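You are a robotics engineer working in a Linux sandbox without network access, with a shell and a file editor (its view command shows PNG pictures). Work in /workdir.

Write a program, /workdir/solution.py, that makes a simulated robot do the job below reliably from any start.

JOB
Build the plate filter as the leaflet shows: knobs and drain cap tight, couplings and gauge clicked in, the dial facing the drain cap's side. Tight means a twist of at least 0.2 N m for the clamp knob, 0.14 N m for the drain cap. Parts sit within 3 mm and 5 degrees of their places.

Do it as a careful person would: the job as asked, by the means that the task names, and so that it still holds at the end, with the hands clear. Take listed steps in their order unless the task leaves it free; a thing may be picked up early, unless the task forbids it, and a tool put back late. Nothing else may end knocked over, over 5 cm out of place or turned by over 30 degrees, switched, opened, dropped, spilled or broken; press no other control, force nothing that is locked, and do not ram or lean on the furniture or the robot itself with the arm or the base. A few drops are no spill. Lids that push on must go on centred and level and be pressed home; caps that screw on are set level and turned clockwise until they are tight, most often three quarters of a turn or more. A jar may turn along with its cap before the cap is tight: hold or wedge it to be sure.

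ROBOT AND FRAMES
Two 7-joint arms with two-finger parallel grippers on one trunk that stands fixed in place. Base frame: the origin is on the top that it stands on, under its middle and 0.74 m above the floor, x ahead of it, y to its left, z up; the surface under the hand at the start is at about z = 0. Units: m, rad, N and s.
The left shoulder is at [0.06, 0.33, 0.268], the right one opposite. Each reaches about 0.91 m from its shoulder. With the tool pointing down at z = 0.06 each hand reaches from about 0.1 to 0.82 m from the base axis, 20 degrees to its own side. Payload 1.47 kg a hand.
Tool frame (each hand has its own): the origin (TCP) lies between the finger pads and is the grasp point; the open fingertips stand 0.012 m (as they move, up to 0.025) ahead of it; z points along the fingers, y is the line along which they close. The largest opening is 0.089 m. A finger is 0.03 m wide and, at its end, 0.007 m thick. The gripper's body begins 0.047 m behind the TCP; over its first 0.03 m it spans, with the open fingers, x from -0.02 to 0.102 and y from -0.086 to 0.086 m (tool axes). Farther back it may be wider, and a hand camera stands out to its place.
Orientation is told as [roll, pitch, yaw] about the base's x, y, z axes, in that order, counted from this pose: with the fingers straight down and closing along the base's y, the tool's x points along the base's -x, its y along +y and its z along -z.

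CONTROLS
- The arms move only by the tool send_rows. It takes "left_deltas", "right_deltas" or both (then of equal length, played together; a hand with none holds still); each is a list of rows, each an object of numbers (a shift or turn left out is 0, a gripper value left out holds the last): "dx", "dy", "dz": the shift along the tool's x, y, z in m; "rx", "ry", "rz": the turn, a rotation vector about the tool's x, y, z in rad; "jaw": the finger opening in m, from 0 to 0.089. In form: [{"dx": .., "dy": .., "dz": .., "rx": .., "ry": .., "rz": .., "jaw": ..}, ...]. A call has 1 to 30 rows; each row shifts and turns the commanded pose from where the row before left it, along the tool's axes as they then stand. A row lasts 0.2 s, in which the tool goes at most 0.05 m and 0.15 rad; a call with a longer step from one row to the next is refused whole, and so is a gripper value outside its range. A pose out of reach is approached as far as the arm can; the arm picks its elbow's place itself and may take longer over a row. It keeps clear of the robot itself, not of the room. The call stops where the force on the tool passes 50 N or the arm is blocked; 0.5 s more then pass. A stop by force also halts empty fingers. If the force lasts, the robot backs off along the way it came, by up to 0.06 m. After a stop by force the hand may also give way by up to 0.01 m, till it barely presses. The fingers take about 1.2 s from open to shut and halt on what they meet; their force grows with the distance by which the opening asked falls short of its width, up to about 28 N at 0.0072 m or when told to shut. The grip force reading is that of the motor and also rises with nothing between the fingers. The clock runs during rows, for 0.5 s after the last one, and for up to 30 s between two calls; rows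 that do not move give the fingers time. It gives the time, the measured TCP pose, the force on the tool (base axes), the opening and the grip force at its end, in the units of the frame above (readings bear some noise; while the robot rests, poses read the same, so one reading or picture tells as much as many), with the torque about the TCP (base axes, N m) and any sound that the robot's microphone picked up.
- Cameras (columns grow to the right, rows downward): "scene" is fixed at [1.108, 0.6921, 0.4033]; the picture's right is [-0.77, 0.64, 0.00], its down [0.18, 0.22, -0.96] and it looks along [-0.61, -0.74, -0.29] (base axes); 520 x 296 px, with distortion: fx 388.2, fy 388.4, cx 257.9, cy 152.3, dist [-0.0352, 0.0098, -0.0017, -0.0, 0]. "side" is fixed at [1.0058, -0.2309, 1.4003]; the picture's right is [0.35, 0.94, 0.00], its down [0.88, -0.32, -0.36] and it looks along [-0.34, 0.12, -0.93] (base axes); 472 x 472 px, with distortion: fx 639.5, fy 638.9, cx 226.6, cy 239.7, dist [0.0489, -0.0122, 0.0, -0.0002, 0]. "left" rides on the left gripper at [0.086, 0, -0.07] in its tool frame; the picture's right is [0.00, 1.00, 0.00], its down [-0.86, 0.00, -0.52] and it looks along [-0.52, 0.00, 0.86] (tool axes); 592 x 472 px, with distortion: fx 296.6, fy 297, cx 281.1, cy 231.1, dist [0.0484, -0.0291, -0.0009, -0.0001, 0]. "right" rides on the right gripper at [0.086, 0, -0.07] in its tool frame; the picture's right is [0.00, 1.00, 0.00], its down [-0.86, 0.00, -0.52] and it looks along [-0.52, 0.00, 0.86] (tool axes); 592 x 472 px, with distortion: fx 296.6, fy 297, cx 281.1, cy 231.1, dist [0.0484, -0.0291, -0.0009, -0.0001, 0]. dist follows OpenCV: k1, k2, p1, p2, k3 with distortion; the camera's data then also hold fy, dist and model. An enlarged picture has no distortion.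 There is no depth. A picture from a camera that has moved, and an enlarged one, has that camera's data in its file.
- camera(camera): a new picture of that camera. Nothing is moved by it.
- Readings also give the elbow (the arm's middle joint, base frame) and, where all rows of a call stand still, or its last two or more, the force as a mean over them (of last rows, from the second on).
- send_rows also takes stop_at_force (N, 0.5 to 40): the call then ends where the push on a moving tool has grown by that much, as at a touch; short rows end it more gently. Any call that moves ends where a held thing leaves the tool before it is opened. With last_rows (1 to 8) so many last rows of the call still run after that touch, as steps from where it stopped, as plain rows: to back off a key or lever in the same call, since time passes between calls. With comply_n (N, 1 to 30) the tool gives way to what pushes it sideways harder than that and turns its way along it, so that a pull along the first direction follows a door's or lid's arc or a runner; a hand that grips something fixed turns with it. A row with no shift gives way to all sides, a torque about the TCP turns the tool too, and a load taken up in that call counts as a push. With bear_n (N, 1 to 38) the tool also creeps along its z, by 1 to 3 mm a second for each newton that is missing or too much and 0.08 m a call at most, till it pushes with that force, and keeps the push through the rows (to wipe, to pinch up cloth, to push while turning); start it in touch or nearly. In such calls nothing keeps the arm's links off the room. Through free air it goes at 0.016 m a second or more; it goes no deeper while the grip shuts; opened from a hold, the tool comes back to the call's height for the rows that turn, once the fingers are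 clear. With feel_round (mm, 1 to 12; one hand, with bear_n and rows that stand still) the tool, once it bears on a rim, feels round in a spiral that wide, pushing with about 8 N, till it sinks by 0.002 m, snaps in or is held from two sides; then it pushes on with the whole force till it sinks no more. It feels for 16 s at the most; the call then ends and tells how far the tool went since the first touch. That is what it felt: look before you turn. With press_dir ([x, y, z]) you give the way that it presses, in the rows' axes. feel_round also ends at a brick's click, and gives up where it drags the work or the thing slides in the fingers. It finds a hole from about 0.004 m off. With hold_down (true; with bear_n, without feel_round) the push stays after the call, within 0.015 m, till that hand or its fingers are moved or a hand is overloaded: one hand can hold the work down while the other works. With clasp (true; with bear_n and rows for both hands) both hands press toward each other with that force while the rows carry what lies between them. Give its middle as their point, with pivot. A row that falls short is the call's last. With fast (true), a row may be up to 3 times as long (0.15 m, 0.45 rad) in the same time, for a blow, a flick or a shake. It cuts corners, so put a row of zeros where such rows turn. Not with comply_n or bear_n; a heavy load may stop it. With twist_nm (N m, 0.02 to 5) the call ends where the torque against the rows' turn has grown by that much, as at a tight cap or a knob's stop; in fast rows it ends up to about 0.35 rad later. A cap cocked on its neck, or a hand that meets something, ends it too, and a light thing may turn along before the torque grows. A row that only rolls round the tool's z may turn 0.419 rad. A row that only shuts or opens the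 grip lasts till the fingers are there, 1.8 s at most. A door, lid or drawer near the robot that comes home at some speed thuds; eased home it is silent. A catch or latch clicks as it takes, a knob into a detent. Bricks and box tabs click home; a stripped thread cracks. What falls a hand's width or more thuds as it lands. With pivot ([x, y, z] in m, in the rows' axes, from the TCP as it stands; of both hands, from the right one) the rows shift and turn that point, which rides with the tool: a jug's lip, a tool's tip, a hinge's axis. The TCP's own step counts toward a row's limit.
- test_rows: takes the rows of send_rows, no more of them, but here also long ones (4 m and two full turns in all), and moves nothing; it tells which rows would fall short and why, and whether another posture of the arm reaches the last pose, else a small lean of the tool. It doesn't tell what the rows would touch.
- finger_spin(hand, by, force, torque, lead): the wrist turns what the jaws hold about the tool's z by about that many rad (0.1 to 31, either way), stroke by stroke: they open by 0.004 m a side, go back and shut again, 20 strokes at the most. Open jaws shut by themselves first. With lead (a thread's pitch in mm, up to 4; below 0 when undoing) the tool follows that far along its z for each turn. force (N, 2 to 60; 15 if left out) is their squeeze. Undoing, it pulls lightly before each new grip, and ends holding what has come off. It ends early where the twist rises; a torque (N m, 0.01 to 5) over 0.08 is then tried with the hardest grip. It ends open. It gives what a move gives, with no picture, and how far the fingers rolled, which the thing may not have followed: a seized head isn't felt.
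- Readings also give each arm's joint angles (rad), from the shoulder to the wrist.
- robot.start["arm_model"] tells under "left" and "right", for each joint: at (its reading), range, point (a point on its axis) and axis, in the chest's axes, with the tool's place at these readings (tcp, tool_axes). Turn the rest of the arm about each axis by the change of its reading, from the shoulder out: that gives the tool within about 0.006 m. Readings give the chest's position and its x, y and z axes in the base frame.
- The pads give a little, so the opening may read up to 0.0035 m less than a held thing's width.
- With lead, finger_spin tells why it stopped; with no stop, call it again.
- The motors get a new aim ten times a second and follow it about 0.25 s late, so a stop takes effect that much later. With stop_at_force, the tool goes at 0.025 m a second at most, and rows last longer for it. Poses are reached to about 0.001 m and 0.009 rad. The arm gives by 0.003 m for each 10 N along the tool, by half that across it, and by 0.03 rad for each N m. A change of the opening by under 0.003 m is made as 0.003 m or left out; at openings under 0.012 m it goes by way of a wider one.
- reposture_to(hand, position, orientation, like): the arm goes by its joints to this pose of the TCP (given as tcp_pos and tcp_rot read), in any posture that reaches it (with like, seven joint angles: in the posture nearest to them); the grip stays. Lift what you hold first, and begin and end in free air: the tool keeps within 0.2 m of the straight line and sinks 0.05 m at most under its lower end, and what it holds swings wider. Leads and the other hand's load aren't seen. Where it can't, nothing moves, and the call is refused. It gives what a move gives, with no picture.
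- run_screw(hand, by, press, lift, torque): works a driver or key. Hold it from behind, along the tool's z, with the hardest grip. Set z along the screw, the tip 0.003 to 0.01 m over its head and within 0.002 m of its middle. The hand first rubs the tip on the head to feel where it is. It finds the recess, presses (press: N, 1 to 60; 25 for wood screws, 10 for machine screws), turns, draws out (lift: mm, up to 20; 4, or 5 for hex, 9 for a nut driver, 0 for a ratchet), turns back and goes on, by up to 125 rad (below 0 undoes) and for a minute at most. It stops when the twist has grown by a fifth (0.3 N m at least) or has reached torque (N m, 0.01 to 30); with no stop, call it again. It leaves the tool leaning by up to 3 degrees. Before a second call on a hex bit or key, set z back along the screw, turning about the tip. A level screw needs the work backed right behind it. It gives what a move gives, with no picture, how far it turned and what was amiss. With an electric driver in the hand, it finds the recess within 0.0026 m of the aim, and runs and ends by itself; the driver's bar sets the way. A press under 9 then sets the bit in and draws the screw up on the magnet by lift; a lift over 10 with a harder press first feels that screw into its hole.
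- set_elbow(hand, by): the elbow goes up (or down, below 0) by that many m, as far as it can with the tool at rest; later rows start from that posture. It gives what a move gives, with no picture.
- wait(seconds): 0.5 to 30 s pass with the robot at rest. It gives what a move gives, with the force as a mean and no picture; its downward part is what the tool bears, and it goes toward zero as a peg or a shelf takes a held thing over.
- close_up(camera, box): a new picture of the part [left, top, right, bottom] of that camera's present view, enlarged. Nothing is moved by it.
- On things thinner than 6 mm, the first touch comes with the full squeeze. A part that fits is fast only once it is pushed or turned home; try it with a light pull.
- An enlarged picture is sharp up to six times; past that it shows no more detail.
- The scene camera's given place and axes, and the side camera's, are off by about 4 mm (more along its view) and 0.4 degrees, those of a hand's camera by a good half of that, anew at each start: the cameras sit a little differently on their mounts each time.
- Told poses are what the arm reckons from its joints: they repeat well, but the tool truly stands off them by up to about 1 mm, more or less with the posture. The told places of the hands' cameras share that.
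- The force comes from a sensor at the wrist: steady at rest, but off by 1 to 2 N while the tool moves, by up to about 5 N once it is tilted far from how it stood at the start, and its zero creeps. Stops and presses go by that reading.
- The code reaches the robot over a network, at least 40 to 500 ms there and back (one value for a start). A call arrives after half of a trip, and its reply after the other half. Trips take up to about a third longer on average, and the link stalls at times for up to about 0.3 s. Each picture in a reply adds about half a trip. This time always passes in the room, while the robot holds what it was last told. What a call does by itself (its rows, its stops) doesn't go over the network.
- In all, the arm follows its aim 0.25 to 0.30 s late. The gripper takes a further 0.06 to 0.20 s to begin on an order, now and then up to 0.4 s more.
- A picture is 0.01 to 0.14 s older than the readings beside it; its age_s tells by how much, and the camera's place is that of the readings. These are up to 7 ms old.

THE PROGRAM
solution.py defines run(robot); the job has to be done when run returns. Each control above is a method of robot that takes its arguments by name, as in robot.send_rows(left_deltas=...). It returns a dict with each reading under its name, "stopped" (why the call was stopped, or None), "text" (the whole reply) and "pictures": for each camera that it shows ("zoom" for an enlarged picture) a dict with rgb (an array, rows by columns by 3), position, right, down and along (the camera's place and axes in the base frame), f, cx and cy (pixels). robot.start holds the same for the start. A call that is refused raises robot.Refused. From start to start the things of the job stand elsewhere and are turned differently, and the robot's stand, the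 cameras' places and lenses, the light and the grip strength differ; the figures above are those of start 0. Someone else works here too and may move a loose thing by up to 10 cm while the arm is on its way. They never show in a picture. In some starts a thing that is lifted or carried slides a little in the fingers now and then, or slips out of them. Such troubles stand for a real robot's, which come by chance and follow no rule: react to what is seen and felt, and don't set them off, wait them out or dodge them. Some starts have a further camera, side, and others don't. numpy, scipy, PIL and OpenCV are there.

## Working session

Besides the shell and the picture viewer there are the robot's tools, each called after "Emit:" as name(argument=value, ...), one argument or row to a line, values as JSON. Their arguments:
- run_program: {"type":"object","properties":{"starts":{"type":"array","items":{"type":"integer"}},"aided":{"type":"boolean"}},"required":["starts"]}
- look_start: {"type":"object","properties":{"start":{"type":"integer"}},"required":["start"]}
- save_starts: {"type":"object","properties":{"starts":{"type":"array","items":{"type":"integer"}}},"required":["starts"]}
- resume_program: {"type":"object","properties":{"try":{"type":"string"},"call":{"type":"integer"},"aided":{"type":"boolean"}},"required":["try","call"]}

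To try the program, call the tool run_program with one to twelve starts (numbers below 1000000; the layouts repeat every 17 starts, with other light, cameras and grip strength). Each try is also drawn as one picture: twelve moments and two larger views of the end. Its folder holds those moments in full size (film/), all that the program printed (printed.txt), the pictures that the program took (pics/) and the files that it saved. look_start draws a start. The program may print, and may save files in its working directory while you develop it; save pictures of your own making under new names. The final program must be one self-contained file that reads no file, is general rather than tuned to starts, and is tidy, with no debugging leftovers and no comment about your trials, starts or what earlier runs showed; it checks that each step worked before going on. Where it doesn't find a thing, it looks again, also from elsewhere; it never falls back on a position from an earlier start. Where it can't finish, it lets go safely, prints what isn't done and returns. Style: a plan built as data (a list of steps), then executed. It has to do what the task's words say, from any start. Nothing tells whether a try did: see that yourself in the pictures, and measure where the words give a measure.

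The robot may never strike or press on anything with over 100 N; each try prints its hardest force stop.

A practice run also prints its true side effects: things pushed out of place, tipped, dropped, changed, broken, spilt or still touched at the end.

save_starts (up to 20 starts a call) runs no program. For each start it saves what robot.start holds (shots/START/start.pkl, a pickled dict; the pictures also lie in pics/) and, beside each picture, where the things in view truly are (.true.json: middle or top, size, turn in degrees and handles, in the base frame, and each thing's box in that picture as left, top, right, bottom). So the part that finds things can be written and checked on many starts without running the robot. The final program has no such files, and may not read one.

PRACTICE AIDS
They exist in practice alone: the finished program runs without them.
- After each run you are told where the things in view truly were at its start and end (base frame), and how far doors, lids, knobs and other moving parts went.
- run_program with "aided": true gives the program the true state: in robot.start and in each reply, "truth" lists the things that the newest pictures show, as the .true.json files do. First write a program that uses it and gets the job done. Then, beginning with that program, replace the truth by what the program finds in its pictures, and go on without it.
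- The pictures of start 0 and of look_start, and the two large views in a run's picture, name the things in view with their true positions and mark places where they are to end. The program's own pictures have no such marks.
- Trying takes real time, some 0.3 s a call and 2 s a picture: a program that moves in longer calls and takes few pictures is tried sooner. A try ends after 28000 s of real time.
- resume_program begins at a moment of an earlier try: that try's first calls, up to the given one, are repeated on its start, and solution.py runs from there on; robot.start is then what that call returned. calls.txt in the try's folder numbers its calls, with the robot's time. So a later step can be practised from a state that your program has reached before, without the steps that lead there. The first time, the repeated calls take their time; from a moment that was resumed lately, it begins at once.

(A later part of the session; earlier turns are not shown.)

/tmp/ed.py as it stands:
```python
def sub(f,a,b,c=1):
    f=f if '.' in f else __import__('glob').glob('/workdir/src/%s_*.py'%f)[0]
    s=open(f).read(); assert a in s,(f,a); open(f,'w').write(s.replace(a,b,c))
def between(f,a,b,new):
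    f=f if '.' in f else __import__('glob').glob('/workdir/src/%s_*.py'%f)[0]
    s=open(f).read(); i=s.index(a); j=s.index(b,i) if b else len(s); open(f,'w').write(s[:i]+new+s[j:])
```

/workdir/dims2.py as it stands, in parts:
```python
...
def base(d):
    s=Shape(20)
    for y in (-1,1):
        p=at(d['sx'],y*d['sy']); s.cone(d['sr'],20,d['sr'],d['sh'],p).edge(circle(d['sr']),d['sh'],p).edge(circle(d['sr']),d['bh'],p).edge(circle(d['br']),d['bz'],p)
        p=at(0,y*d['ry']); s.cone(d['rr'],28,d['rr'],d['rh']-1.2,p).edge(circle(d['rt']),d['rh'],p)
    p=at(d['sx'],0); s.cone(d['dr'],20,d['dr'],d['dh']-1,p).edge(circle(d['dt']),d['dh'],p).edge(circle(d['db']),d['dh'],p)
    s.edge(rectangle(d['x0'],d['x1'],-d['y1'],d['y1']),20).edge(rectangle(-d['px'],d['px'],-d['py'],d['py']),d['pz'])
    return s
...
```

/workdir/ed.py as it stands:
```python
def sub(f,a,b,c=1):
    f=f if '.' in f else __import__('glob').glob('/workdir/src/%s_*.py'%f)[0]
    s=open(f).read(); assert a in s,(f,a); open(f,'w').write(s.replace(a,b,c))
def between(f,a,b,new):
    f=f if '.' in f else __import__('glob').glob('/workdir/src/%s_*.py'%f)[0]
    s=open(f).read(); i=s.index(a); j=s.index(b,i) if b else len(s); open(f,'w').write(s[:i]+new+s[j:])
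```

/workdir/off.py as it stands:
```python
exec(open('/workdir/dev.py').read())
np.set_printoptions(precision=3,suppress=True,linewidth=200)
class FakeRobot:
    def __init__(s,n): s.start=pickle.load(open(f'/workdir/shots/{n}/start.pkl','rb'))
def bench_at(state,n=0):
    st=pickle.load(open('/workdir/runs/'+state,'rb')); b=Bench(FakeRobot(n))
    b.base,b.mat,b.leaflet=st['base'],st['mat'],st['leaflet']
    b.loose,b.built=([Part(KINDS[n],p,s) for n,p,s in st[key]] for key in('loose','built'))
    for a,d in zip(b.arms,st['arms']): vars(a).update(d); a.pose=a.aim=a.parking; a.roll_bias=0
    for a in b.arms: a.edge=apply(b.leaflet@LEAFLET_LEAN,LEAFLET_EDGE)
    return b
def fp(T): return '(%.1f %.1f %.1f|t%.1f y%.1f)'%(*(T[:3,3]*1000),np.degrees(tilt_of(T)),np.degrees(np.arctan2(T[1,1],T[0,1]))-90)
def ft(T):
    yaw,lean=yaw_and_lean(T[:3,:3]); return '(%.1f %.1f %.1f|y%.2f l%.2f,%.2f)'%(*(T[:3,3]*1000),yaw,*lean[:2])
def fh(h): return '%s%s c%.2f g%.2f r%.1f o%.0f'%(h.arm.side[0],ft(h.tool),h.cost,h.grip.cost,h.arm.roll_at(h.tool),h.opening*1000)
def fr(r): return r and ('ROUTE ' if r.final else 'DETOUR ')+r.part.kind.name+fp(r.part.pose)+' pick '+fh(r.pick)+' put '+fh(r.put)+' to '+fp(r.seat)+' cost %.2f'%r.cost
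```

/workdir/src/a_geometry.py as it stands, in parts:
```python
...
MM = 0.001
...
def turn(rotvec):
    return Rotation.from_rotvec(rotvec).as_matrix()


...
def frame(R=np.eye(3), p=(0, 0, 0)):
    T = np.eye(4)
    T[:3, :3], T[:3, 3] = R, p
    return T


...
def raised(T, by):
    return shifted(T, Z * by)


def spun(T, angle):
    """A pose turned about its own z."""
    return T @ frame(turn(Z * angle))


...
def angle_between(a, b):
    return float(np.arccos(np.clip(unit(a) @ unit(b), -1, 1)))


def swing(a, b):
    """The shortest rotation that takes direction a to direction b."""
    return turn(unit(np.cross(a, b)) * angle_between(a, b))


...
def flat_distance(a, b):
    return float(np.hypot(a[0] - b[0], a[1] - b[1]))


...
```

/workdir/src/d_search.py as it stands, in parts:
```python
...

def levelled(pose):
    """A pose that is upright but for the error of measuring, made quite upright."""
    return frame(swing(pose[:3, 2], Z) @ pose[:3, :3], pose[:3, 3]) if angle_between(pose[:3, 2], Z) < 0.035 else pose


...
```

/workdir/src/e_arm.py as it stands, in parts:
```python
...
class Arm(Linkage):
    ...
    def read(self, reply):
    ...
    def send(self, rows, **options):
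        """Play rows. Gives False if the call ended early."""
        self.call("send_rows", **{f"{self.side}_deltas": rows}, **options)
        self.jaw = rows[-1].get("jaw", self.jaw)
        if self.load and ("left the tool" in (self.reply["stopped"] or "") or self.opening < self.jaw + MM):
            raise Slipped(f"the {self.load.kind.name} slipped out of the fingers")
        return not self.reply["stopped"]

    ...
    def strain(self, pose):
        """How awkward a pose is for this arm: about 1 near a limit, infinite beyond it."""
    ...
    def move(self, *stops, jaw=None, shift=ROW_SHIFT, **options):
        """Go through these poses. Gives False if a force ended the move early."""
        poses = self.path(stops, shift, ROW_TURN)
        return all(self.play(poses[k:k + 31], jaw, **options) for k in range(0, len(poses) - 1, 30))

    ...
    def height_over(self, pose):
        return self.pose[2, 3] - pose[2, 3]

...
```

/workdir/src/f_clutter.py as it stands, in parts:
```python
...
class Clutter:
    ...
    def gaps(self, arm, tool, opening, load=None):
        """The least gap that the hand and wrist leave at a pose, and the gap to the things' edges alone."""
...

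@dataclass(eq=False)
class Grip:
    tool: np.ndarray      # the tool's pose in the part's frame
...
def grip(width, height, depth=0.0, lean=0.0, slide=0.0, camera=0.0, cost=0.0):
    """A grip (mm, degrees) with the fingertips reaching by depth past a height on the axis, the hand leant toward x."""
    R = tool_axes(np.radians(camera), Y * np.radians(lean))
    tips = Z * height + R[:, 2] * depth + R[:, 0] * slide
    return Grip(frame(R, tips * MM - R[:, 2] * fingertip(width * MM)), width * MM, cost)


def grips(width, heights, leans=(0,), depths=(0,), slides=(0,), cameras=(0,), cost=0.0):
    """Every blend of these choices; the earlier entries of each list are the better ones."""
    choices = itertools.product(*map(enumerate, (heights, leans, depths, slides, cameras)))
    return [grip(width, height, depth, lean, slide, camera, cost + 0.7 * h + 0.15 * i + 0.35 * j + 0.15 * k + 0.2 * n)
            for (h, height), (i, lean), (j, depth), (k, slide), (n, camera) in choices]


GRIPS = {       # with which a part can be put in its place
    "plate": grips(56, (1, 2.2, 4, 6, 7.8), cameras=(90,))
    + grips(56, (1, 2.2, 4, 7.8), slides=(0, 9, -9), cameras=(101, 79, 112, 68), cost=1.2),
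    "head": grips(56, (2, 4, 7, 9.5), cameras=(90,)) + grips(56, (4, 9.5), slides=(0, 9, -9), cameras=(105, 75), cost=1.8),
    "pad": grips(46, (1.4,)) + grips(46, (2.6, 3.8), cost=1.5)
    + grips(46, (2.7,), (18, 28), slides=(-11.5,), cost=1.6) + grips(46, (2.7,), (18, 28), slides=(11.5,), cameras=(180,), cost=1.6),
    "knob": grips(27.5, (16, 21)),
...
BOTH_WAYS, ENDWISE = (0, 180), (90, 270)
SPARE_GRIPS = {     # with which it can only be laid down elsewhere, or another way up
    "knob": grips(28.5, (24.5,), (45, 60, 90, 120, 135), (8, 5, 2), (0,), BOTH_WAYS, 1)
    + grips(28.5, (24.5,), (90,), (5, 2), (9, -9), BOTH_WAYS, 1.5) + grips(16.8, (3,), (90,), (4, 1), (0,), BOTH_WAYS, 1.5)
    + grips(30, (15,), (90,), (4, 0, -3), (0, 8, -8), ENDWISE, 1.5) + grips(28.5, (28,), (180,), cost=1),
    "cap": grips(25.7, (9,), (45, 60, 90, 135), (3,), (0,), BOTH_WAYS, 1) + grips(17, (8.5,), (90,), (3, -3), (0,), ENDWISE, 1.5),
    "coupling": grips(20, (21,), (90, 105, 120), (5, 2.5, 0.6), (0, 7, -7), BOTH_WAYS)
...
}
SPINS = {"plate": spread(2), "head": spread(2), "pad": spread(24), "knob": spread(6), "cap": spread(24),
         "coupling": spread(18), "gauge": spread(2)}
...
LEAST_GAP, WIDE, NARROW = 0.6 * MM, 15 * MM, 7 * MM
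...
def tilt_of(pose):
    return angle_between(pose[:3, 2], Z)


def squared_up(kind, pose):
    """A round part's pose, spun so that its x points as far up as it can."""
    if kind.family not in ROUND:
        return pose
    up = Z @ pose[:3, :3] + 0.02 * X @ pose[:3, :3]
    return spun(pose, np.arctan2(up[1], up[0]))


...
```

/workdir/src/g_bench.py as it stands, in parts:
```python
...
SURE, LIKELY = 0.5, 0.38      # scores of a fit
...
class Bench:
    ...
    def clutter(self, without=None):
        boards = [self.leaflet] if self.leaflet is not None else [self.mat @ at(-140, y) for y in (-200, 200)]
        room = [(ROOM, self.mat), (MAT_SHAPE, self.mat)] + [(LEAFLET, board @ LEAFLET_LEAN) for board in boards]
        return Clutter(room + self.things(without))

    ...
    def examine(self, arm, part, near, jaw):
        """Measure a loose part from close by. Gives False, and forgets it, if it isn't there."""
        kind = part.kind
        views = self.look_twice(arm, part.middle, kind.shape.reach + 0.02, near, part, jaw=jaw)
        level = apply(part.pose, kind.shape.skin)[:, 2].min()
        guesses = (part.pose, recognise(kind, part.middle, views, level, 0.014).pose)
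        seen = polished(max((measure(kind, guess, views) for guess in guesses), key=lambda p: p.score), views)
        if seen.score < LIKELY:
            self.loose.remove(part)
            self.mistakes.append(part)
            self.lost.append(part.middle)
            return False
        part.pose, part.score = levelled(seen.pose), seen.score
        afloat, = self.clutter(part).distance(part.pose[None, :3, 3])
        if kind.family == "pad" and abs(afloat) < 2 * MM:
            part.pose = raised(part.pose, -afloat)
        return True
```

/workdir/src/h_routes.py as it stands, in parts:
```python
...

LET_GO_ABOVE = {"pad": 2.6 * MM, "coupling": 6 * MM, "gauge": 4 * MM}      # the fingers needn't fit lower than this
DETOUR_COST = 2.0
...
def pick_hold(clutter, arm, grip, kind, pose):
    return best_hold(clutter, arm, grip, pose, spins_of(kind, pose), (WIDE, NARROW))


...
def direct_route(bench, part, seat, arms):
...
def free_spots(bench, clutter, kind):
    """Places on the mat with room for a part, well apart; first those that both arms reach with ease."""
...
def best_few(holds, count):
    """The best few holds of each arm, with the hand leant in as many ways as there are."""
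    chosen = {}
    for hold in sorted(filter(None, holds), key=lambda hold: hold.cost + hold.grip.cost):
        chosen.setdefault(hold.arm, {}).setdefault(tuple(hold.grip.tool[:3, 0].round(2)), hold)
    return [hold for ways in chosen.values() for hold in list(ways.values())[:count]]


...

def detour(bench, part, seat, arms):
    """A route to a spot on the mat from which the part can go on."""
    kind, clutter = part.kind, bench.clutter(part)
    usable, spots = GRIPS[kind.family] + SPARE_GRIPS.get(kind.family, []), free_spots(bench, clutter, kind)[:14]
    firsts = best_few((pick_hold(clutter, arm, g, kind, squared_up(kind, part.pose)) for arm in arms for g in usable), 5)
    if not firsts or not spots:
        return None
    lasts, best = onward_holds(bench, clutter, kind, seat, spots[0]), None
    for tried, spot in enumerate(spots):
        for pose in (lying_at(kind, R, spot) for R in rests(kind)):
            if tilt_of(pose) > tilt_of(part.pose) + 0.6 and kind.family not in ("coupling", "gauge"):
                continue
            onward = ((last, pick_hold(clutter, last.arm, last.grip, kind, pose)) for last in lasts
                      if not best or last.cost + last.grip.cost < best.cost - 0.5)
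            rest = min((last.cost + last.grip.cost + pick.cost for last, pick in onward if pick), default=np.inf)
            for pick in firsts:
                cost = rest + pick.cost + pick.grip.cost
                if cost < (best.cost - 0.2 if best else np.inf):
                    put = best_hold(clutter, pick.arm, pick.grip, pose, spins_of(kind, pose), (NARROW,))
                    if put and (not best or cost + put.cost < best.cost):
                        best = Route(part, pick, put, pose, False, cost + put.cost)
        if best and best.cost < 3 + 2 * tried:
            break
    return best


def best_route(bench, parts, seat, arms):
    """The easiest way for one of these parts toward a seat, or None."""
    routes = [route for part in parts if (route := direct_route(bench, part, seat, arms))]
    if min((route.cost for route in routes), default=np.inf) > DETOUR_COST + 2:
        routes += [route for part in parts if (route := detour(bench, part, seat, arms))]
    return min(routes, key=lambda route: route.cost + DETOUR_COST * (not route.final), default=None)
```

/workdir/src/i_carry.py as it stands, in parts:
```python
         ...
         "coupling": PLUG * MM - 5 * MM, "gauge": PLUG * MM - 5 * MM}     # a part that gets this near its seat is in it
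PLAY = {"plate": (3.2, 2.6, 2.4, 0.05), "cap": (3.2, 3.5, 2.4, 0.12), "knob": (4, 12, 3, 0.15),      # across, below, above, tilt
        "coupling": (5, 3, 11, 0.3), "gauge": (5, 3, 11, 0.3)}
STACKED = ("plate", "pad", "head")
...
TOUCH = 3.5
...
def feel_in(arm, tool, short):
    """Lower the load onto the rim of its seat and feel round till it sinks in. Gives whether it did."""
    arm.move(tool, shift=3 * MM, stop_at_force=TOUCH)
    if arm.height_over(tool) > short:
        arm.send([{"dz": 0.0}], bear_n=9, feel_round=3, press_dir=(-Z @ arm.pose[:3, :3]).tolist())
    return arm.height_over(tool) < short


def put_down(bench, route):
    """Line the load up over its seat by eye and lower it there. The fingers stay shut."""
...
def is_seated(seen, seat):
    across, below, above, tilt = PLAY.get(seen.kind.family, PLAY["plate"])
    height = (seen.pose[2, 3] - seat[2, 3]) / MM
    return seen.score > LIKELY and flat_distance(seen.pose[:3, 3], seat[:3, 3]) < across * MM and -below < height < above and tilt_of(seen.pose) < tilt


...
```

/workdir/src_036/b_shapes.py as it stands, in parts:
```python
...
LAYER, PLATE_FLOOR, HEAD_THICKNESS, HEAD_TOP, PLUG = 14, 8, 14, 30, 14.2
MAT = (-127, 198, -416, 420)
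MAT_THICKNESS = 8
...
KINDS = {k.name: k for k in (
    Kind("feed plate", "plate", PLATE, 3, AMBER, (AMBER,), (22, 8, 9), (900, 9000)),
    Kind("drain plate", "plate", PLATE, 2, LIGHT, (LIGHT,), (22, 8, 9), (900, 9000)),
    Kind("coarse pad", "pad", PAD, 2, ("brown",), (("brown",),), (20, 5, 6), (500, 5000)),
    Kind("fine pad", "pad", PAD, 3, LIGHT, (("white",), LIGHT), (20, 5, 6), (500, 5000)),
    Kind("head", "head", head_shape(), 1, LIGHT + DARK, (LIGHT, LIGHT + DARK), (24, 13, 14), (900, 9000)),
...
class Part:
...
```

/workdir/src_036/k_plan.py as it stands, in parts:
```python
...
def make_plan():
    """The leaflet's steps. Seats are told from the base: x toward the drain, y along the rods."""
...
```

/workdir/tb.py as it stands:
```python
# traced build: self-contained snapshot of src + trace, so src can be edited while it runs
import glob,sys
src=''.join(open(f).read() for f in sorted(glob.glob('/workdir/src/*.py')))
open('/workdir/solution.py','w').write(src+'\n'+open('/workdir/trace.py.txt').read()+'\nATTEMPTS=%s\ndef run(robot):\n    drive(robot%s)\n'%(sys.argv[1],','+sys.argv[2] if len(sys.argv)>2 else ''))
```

```bash
cd /workdir && cp -r src src_037 && cat > e2.py <<'EOF'
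from ed import *
sub('b','MAT = (-127, 198, -416, 420)','MAT = (-130, 200, -420, 420)')
sub('i','''        arm.send([{"dz": 0.0}], bear_n=9, feel_round=3, press_dir=(-Z @ arm.pose[:3, :3]).tolist())
''','''        arm.send([{"dz": 0.0}], bear_n=9, feel_round=3, press_dir=(-Z @ arm.pose[:3, :3]).tolist())
        if flat_distance(arm.pose[:3, 3], tool[:3, 3]) > 3.5 * MM:      # the load has tipped in the fingers: draw it upright
            arm.move(raised(tool, arm.height_over(tool) + MM), shift=2 * MM, stop_at_force=3 * TOUCH)
            return False
''')
sub('i','PLAY = {"plate": (3.2, 2.6, 2.4, 0.05), "cap": (3.2, 3.5, 2.4, 0.12), "knob": (4, 12, 3, 0.15),      # across, below, above, tilt\n        "coupling": (5, 3, 11, 0.3), "gauge": (5, 3, 11, 0.3)}',
 'PLAY = {        # how far from its seat a seated part may seem to be: across, below, above (mm), and its tilt\n    "plate": (3.2, 3, 2.8, 0.05), "head": (3.2, 3, 2.8, 0.05), "pad": (2.8, 3.5, 4.5, 0.06), "cap": (3.2, 3.5, 2.8, 0.12),\n    "knob": (4, 12, 3, 0.15), "coupling": (5, 3, 11, 0.3), "gauge": (5, 3, 11, 0.3),\n}')
sub('i','''PLAY.get(seen.kind.family, PLAY["plate"])
    height = (seen.pose[2, 3] - seat[2, 3]) / MM
    return seen.score > LIKELY and flat_distance(seen.pose[:3, 3], seat[:3, 3]) < across * MM and -below < height < above and tilt_of(seen.pose) < tilt''',
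'''PLAY[seen.kind.family]
    x, y, z = (seen.pose[:3, 3] - seat[:3, 3]) / MM
    return seen.score > LIKELY and np.hypot(x, y) < across and -below < z < above and tilt_of(seen.pose) < tilt''')
sub('f','''    "pad": grips(46, (1.4,)) + grips(46, (2.6, 3.8), cost=1.5)''','''    "pad": grips(46, (0, 1.4)) + grips(46, (2.6, 3.8), cost=2)''')
sub('f','''slides=(-11.5,), cost=1.6) + grips(46, (2.7,), (18, 28), slides=(11.5,), cameras=(180,), cost=1.6),''','''slides=(-11.5,), cost=2.1) + grips(46, (2.7,), (18, 28), slides=(11.5,), cameras=(180,), cost=2.1),''')
sub('h','"pad": 2.6 * MM','"pad": 3.8 * MM')
sub('d','''def levelled(pose):
    """A pose that is upright but for the error of measuring, made quite upright."""
    return frame(swing(pose[:3, 2], Z) @ pose[:3, :3], pose[:3, 3]) if angle_between(pose[:3, 2], Z) < 0.035 else pose''',
'''def levelled(pose, error=0.035):
    """A pose that is upright but for the error of measuring, made quite upright."""
    return frame(swing(pose[:3, 2], Z) @ pose[:3, :3], pose[:3, 3]) if angle_between(pose[:3, 2], Z) < error else pose''')
sub('g','''        if kind.family == "pad" and abs(afloat) < 2 * MM:
            part.pose = raised(part.pose, -afloat)''','''        if kind.family == "pad" and abs(afloat) < 2.5 * MM:      # it lies on something that is known
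            part.pose = levelled(raised(part.pose, -afloat), 0.11)''')
sub('f','''    "cap": grips(25.7, (9,), (45, 60, 90, 135), (3,), (0,), BOTH_WAYS, 1) + grips(17, (8.5,), (90,), (3, -3), (0,), ENDWISE, 1.5),''',
'''    "cap": grips(25.7, (12,), (30, 38), (2, 0.8), (2.6,), cost=1) + grips(25.7, (12,), (30, 38), (2, 0.8), (-2.6,), (180,), 1)
    + grips(25.7, (9,), (60, 90, 120), (3,), (0,), BOTH_WAYS, 1) + grips(17, (8.5,), (90,), (3, -3), (0,), ENDWISE, 1.5),''')
sub('f','''SPINS = {"plate"''','''WAISTS = {      # widths and heights at which a part that lies in a tight corner can be pinched
    "coupling": ((20, 21), (10, 7), (9.5, 39)), "gauge": ((15.6, 25), (10, 7)), "knob": ((16.8, 6),), "cap": ((25.7, 9),)}
SPINS = {"plate"''')
sub('f','''@dataclass(eq=False)
class Hold:''','''def awkward_grips(family):
    """Many more ways to get a lying part out of a tight corner."""
    rolls = (0, 0.5, -0.5, 0.9, -0.9) if family == "gauge" else (0,)
    return [replace(g, tool=frame(turn(Z * angle)) @ g.tool) for angle in rolls for width, height in WAISTS.get(family, ())
            for g in grips(width, (height,), (90, 65, 115, 40, 140), (4, 1.5), (0, 11, -11), BOTH_WAYS, 2)]


@dataclass(eq=False)
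class Hold:''')
sub('h','''    firsts = best_few((pick_hold(clutter, arm, g, kind, squared_up(kind, part.pose)) for arm in arms for g in usable), 5)
''','''    firsts = best_few((pick_hold(clutter, arm, g, kind, squared_up(kind, part.pose)) for arm in arms for g in usable), 5)
''')
sub('h','def detour(bench, part, seat, arms):','def detour(bench, part, seat, arms, usable):')
sub('h','''    kind, clutter = part.kind, bench.clutter(part)
    usable, spots = GRIPS[kind.family] + SPARE_GRIPS.get(kind.family, []), free_spots(bench, clutter, kind)[:14]
''','''    kind, clutter = part.kind, bench.clutter(part)
    spots = free_spots(bench, clutter, kind)[:14]
''')
sub('h','''        routes += [route for part in parts if (route := detour(bench, part, seat, arms))]
''','''        usable = GRIPS[family] + SPARE_GRIPS.get(family, [])
        routes += [route for part in parts if (route := detour(bench, part, seat, arms, usable))]
    if not routes:
        routes = [route for part in parts if (route := detour(bench, part, seat, arms, awkward_grips(family)))]
''')
sub('h','''    routes = [route for part in parts if (route := direct_route(bench, part, seat, arms))]
''','''    family, routes = parts[0].kind.family, [route for part in parts if (route := direct_route(bench, part, seat, arms))]
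''')
EOF
python e2.py && export OMP_NUM_THREADS=1 OPENBLAS_NUM_THREADS=1 && cat > e1.py <<'EOF'
exec(open('/workdir/off.py').read())
b=bench_at('037_start30/step17.pkl',30); kind=KINDS['red coupling']
b.loose=[p for p in b.loose if p.kind is not kind]
seat=b.base@[s for s in make_plan() if s.part==kind.name][0].seat
pose=frame(turn(Z*np.radians(-235.2))@turn(Y*np.pi/2),(0.5666,-0.1262,0.0388)); print(fp(pose))
part=Part(kind,pose,.7); b.loose.append(part); t=time.time()
print(fr(best_route(b,[part],seat,b.arms)),time.time()-t)
EOF
python e1.py; time python cov.py '[("red coupling",17),("gauge",21),("drain cap",15)]' 8
```

```text
(566.6 -126.2 38.8|t90.0 y-235.2)
None 6.079967737197876
('red coupling', 'base') ok 16 / 16 cpu max 12.2 Counter({20.0: 11, 49.0: 4, 9.5: 1})
   none: []
('red coupling', 'mat') ok 16 / 16 cpu max 14.9 Counter({20.0: 14, 9.5: 1, 10.0: 1})
   none: []
('gauge', 'base') ok 14 / 16 cpu max 14.2 Counter({40.0: 9, 10.0: 5})
   none: ['(71.8 78.7 29.3|t90.0 y-183.8)', '(37.5 24.4 29.3|t90.0 y-268.4)']
('gauge', 'mat') ok 13 / 16 cpu max 6.1 Counter({40.0: 9, 10.0: 2, 74.0: 2})
   none: ['(82.2 96.4 8.3|t90.0 y-200.2)', '(-44.3 -105.2 8.3|t90.0 y-1.6)', '(-49.7 14.9 8.3|t90.0 y-102.8)']
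('drain cap', 'base') ok 15 / 16 cpu max 6.1 Counter({25.7: 8, 17.0: 7})
   none: ['(53.1 -23.6 34.7|t90.0 y-182.2)']
('drain cap', 'mat') ok 16 / 16 cpu max 8.0 Counter({25.7: 11, 17.0: 5})
   none: []
real	3m13.110s
user	6m17.294s
sys	0m0.208s
```

```bash
cd /workdir && export OMP_NUM_THREADS=1 OPENBLAS_NUM_THREADS=1 && cat > e1.py <<'EOF'
exec(open('/workdir/off.py').read())
b=bench_at('037_start30/step17.pkl',30); kind=KINDS['red coupling']
b.loose=[p for p in b.loose if p.kind is not kind]
pose=squared_up(kind,frame(turn(Z*np.radians(-235.2))@turn(Y*np.pi/2),(0.5666,-0.1262,0.0388)))
cl=b.clutter(); res=[]
for w,h in((20,17),(20,21),(20,25),(10,7),(9.5,39),(9.5,45)):
  for lean in (40,65,90,105,120,135,150):
    for depth in(4,1.5,0):
      for slide in(0,7,-7,11,-11,13.5,-13.5):
        for cam in(0,180):
          g=grip(w,h,depth,lean,slide,cam)
          for spin in np.radians([0,20,-20,40,-40,60,-60]):
            tool=spun(pose,spin)@g.tool
            gap=cl.gaps(b.arms[1],tool,g.width+NARROW)[0]
            if gap>-0.001: res.append((round(gap*1000,1),w,h,lean,depth,slide,cam,round(np.degrees(spin)),[round(a.strain(tool),1) for a in b.arms]))
res.sort(reverse=True); print(len(res))
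for r in res[:25]: print(r)
EOF
python e1.py
```

```text
341
(np.float64(3.0), 20, 17, 135, 0, 13.5, 180, -20, [inf, 1.0])
(np.float64(3.0), 20, 17, 135, 0, -13.5, 0, -20, [inf, 0.3])
(np.float64(2.8), 20, 21, 135, 0, 13.5, 180, -20, [inf, 1.0])
(np.float64(2.8), 20, 21, 135, 0, -13.5, 0, -20, [inf, 0.3])
(np.float64(2.8), 20, 17, 150, 0, 13.5, 180, 0, [inf, 0.5])
(np.float64(2.8), 20, 17, 120, 0, -13.5, 0, -20, [inf, 0.2])
(np.float64(2.6), 20, 17, 150, 1.5, 13.5, 180, 0, [inf, 0.5])
(np.float64(2.2), 10, 7, 135, 0, 13.5, 180, 20, [inf, 0.9])
(np.float64(2.2), 10, 7, 135, 0, -13.5, 0, 20, [inf, 0.9])
(np.float64(2.2), 10, 7, 120, 0, 13.5, 180, 0, [inf, 0.2])
(np.float64(2.2), 10, 7, 120, 0, -13.5, 0, 0, [inf, 0.2])
(np.float64(2.1), 20, 17, 120, 0, -11, 0, -20, [inf, 0.2])
(np.float64(2.0), 20, 17, 135, 1.5, 13.5, 180, -20, [inf, 1.0])
(np.float64(2.0), 20, 17, 135, 1.5, -13.5, 0, -20, [inf, 0.3])
(np.float64(2.0), 10, 7, 120, 1.5, 13.5, 180, 0, [inf, 0.2])
(np.float64(2.0), 10, 7, 120, 1.5, -13.5, 0, 0, [inf, 0.2])
(np.float64(1.7), 20, 25, 150, 0, 13.5, 180, -20, [inf, 1.3])
(np.float64(1.7), 20, 21, 135, 1.5, 13.5, 180, -20, [inf, 1.0])
(np.float64(1.7), 20, 21, 135, 1.5, -13.5, 0, -20, [inf, 0.3])
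(np.float64(1.6), 10, 7, 135, 1.5, 13.5, 180, 20, [inf, 0.9])
(np.float64(1.6), 10, 7, 135, 1.5, -13.5, 0, 20, [inf, 0.9])
(np.float64(1.4), 20, 17, 120, 1.5, -13.5, 0, -20, [inf, 0.2])
(np.float64(1.3), 20, 21, 135, 0, 11, 180, -20, [inf, 1.0])
(np.float64(1.3), 20, 21, 135, 0, -11, 0, -20, [inf, 0.3])
(np.float64(1.3), 20, 17, 135, 0, 11, 180, -20, [inf, 1.0])
```

```bash
cd /workdir && export OMP_NUM_THREADS=1 OPENBLAS_NUM_THREADS=1 && python - <<'EOF'
from ed import *
sub('f','(90, 65, 115, 40, 140), (4, 1.5), (0, 11, -11)','(90, 62, 118, 45, 135), (3.5, 0.3), (0, 11.5, -11.5)')
EOF
cat > e1.py <<'EOF'
exec(open('/workdir/off.py').read())
b=bench_at('037_start30/step17.pkl',30); kind=KINDS['red coupling']
b.loose=[p for p in b.loose if p.kind is not kind]
seat=b.base@[s for s in make_plan() if s.part==kind.name][0].seat
pose=frame(turn(Z*np.radians(-235.2))@turn(Y*np.pi/2),(0.5666,-0.1262,0.0388)); print(fp(pose))
part=Part(kind,pose,.7); b.loose.append(part); t=time.time()
print(fr(best_route(b,[part],seat,b.arms)),time.time()-t)
for s in (29,19,30):
  for k in (2,4,6,8,10):
    b=bench_at(f'037_start{s}/step{k:02d}.pkl',s); st=make_plan()[k]
    print(s,k,fr(best_route(b,[p for p in b.loose if p.kind.name==st.part],b.base@st.seat,b.arms)))
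EOF
python e1.py; tail -5 runs/037_start30/calls.txt; grep -n "feel_round" runs/037_start30/calls.txt | tail -2 | cut -c1-150
```

```text
(566.6 -126.2 38.8|t90.0 y-235.2)
DETOUR red coupling(566.6 -126.2 38.8|t90.0 y-235.2) pick r(568.5 -113.3 62.1|y-0.96 l-0.21,0.30) c1.55 g2.50 r1.5 o35 put r(407.9 -7.9 43.4|y-1.31 l-0.00,0.02) c0.10 g2.50 r2.2 o27 to (409.9 -17.2 18.4|t90.0 y-75.0) cost 4.91 9.529268264770508
29 2 ROUTE coarse pad(564.4 270.4 16.5|t1.5 y0.7) pick l(564.3 271.0 40.1|y-2.11 l-0.03,-0.00) c0.60 g0.00 r1.9 o61 put l(500.4 119.5 73.1|y-1.57 l-0.00,-0.00) c0.55 g0.00 r1.0 o53 to (500.4 119.5 45.7|t0.0 y-0.2) cost 1.14
29 4 DETOUR coarse pad(644.4 430.2 17.4|t3.0 y2.9) pick l(642.5 430.1 46.3|y-2.16 l0.38,-0.32) c3.25 g2.25 r1.6 o61 put l(404.5 166.2 36.7|y-2.62 l0.24,-0.42) c0.13 g2.25 r1.1 o53 to (405.3 166.7 7.8|t0.0 y0.0) cost 6.18
29 6 ROUTE fine pad(564.4 350.4 17.0|t1.5 y2.8) pick l(563.8 350.3 40.6|y-1.19 l0.01,-0.03) c0.72 g0.00 r1.1 o61 put l(500.2 119.6 101.1|y-1.57 l-0.00,-0.00) c0.39 g0.00 r1.0 o53 to (500.2 119.6 73.7|t0.0 y-0.2) cost 1.11
29 8 ROUTE fine pad(644.5 270.4 16.3|t1.6 y-0.3) pick l(643.1 270.0 45.2|y0.86 l0.36,-0.35) c0.96 g2.25 r-1.7 o61 put l(500.3 120.6 120.4|y-1.57 l-0.49,0.00) c0.22 g2.25 r1.6 o53 to (500.3 119.7 87.7|t0.0 y-0.2) cost 3.43
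29 10 ROUTE fine pad(644.4 350.4 16.9|t2.5 y-1.1) pick l(643.4 350.2 40.5|y-1.11 l0.01,-0.04) c4.04 g0.00 r1.0 o61 put l(500.2 119.6 129.1|y-1.57 l-0.00,-0.00) c0.40 g0.00 r1.0 o53 to (500.2 119.6 101.7|t0.0 y-0.2) cost 4.44
19 2 ROUTE coarse pad(515.9 170.1 17.4|t1.2 y-0.6) pick l(515.9 169.6 41.1|y-0.55 l0.02,-0.00) c0.08 g0.00 r0.0 o61 put l(450.8 20.3 73.1|y-1.57 l-0.00,-0.00) c0.56 g0.00 r0.8 o53 to (450.8 20.3 45.7|t0.0 y-0.1) cost 0.64
19 4 ROUTE coarse pad(596.5 329.7 16.3|t2.6 y1.1) pick l(595.5 329.8 39.9|y-1.35 l-0.00,-0.05) c0.71 g0.00 r1.2 o61 put l(450.8 19.9 87.1|y1.05 l-0.00,-0.00) c0.39 g0.00 r-1.8 o53 to (450.8 19.9 59.7|t0.0 y-0.1) cost 1.10
19 6 ROUTE fine pad(515.9 249.7 18.1|t2.0 y1.3) pick l(515.1 249.3 41.7|y-0.99 l0.02,-0.03) c0.08 g0.00 r0.6 o61 put l(450.7 20.1 101.1|y-1.57 l-0.00,-0.00) c0.40 g0.00 r0.8 o53 to (450.7 20.1 73.7|t0.0 y-0.1) cost 0.48
19 8 ROUTE fine pad(595.8 249.5 18.2|t2.3 y0.9) pick l(594.8 249.4 41.8|y-1.23 l0.00,-0.04) c0.15 g0.00 r0.9 o61 put l(450.9 20.2 115.1|y-1.57 l-0.00,-0.00) c0.39 g0.00 r0.8 o53 to (450.9 20.2 87.7|t0.0 y-0.1) cost 0.54
19 10 ROUTE fine pad(596.2 169.8 17.3|t1.8 y0.7) pick l(595.4 169.7 40.9|y-1.27 l0.00,-0.03) c0.18 g0.00 r0.8 o61 put l(450.7 20.1 129.1|y-1.57 l-0.00,-0.00) c0.39 g0.00 r0.8 o53 to (450.7 20.1 101.7|t0.0 y-0.1) cost 0.57
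30 2 ROUTE coarse pad(564.9 70.9 16.3|t2.6 y5.7) pick r(564.1 70.2 39.9|y-0.82 l0.03,-0.03) c0.11 g0.00 r1.6 o61 put r(499.3 -79.7 73.1|y1.57 l-0.00,-0.00) c0.56 g0.00 r-0.9 o53 to (499.3 -79.7 45.7|t0.0 y-0.1) cost 0.67
30 4 ROUTE coarse pad(645.2 230.8 15.5|t2.7 y-5.9) pick l(644.4 230.1 39.0|y-0.82 l0.03,-0.04) c0.33 g0.00 r0.5 o61 put l(499.3 -79.9 87.1|y-1.31 l-0.00,-0.00) c0.41 g0.00 r0.5 o53 to (499.3 -79.9 59.7|t0.0 y-0.1) cost 0.74
30 6 ROUTE fine pad(565.1 150.8 15.6|t2.3 y2.1) pick l(564.3 150.3 39.2|y-0.96 l0.02,-0.03) c0.09 g0.00 r0.4 o61 put l(499.2 -79.6 101.1|y-1.83 l-0.00,-0.00) c0.41 g0.00 r1.0 o53 to (499.2 -79.6 73.7|t0.0 y-0.1) cost 0.50
30 8 ROUTE fine pad(645.2 150.7 15.5|t2.3 y1.2) pick l(644.2 150.7 39.1|y-1.35 l-0.00,-0.04) c0.34 g0.00 r0.9 o61 put l(499.3 -79.7 115.1|y-1.57 l-0.00,-0.00) c0.41 g0.00 r0.7 o53 to (499.3 -79.7 87.7|t0.0 y-0.1) cost 0.75
30 10 ROUTE fine pad(644.8 70.7 15.8|t1.8 y-2.5) pick l(644.3 70.2 39.4|y-0.84 l0.02,-0.02) c0.69 g0.00 r0.3 o61 put l(499.6 -79.7 129.1|y-1.31 l-0.00,-0.00) c0.41 g0.00 r0.5 o53 to (499.6 -79.7 101.7|t0.0 y-0.0) cost 1.10
1165 1591.8 s test_rows
1166 1592.6 s send_rows
1167 1594.2 s reposture_to
1168 1595.1 s send_rows
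1169 1597.7 s send_rows
```

```bash
cd /workdir && python tb.py 6 'range(17,19),"037_start30/step17.pkl"'
```

```text
(no output)
```

Emit:
resume_program(
  try="037_start30",
  call=880,
  aided=true,
)

```text
start 30: the program ran to its end; ended at 1257 s after 61 calls; force stops 0; side effects: none; picture: runs/038_start30/film.png
truly, at the start (base frame, m): feed plate middle [0.535, -0.27, 0.021], turned 90.0 degrees; coarse pad middle [0.645, 0.23, 0.019], turned 90.0 degrees; drain plate middle [0.635, -0.415, 0.021], turned 90.0 degrees; coarse pad middle [0.565, 0.07, 0.019], turned 90.0 degrees; feed plate middle [0.435, -0.415, 0.021], turned 90.0 degrees; fine pad middle [0.645, 0.07, 0.019], turned 90.0 degrees; drain plate middle [0.635, -0.27, 0.021], turned 90.0 degrees; fine pad middle [0.565, 0.15, 0.019], turned 90.0 degrees; feed plate middle [0.535, -0.415, 0.021], turned 90.0 degrees; fine pad middle [0.645, 0.15, 0.019], turned 90.0 degrees; filter head middle [0.43, -0.308, 0.028], turned 8.0 degrees; clamp knob middle [0.681, -0.083, 0.023], turned 128.0 degrees; clamp knob middle [0.488, 0.079, 0.023], turned 48.0 degrees; inlet coupling middle [0.391, -0.094, 0.018], turned 59.0 degrees; outlet coupling middle [0.625, -0.013, 0.018], turned 15.0 degrees; drain cap middle [0.531, 0.205, 0.017], turned 162.0 degrees
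truly, at the end (base frame, m): feed plate middle [0.5, -0.08, 0.044], turned 90.0 degrees; coarse pad middle [0.5, -0.08, 0.063], turned 15.0 degrees; drain plate middle [0.5, -0.081, 0.085], turned 90.0 degrees; coarse pad middle [0.5, -0.079, 0.049], turned -104.0 degrees; feed plate middle [0.499, -0.081, 0.099], turned 90.0 degrees; fine pad middle [0.499, -0.08, 0.105], turned 91.0 degrees; drain plate middle [0.499, -0.08, 0.057], turned 90.0 degrees; fine pad middle [0.5, -0.08, 0.077], turned 61.0 degrees; feed plate middle [0.499, -0.08, 0.071], turned 90.0 degrees; fine pad middle [0.499, -0.08, 0.091], turned 76.0 degrees; filter head middle [0.499, -0.08, 0.122], turned 90.0 degrees; clamp knob middle [0.499, -0.038, 0.136], turned 64.0 degrees; clamp knob middle [0.499, -0.122, 0.137], turned -66.0 degrees; inlet coupling middle [0.565, -0.142, 0.055], turned -92.0 degrees; outlet coupling middle [0.624, -0.01, 0.018], turned 104.0 degrees; drain cap middle [0.565, -0.08, 0.038], turned 162.0 degrees
DONE
```

Emit:
resume_program(
  try="037_start30",
  call=929,
  aided=true,
)

```text
start 30: the program ran to its end; ended at 1587 s after 231 calls; force stops 0; side effects: none; picture: runs/039_start30/film.png
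truly, at the start (base frame, m): feed plate middle [0.535, -0.27, 0.021], turned 90.0 degrees; coarse pad middle [0.645, 0.23, 0.019], turned 90.0 degrees; drain plate middle [0.635, -0.415, 0.021], turned 90.0 degrees; coarse pad middle [0.565, 0.07, 0.019], turned 90.0 degrees; feed plate middle [0.435, -0.415, 0.021], turned 90.0 degrees; fine pad middle [0.645, 0.07, 0.019], turned 90.0 degrees; drain plate middle [0.635, -0.27, 0.021], turned 90.0 degrees; fine pad middle [0.565, 0.15, 0.019], turned 90.0 degrees; feed plate middle [0.535, -0.415, 0.021], turned 90.0 degrees; fine pad middle [0.645, 0.15, 0.019], turned 90.0 degrees; filter head middle [0.43, -0.308, 0.028], turned 8.0 degrees; clamp knob middle [0.681, -0.083, 0.023], turned 128.0 degrees; clamp knob middle [0.488, 0.079, 0.023], turned 48.0 degrees; inlet coupling middle [0.391, -0.094, 0.018], turned 59.0 degrees; outlet coupling middle [0.625, -0.013, 0.018], turned 15.0 degrees; drain cap middle [0.531, 0.205, 0.017], turned 162.0 degrees
truly, at the end (base frame, m): feed plate middle [0.5, -0.08, 0.044], turned 90.0 degrees; drain plate middle [0.5, -0.081, 0.085], turned 90.0 degrees; feed plate middle [0.499, -0.081, 0.099], turned 90.0 degrees; fine pad middle [0.5, -0.08, 0.105], turned 91.0 degrees; drain plate middle [0.499, -0.08, 0.057], turned 90.0 degrees; feed plate middle [0.499, -0.08, 0.071], turned 90.0 degrees; filter head middle [0.499, -0.08, 0.122], turned 90.0 degrees; clamp knob middle [0.499, -0.122, 0.137], turned -66.0 degrees; inlet coupling middle [0.565, -0.142, 0.055], turned -138.0 degrees; outlet coupling middle [0.624, -0.01, 0.018], turned 104.0 degrees; drain cap middle [0.565, -0.08, 0.038], turned 162.0 degrees; pressure gauge middle [0.421, 0.263,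 0.017], turned 89.0 degrees; filter base middle [0.523, -0.08, 0.07], turned 90.0 degrees; plate filter board middle [0.535, -0.08, 0.012], turned 90.0 degrees; stapler arm middle [0.34, 0.558, 0.201], turned to -0.0 degrees (shut 0.0, open 9.0); stapler middle [0.34, 0.56, 0.176], turned -100.0 degrees
truly, parts that move: stapler arm turns from 0 (shut) to 9 (open) degrees: -0 at the start, -0 to -0 on the way, -0 at the end
red coupling in its port: the fingers missed the red coupling
red coupling in its port: the fingers missed the red coupling
red coupling in its port: something is in the fingers' way
DONE
```

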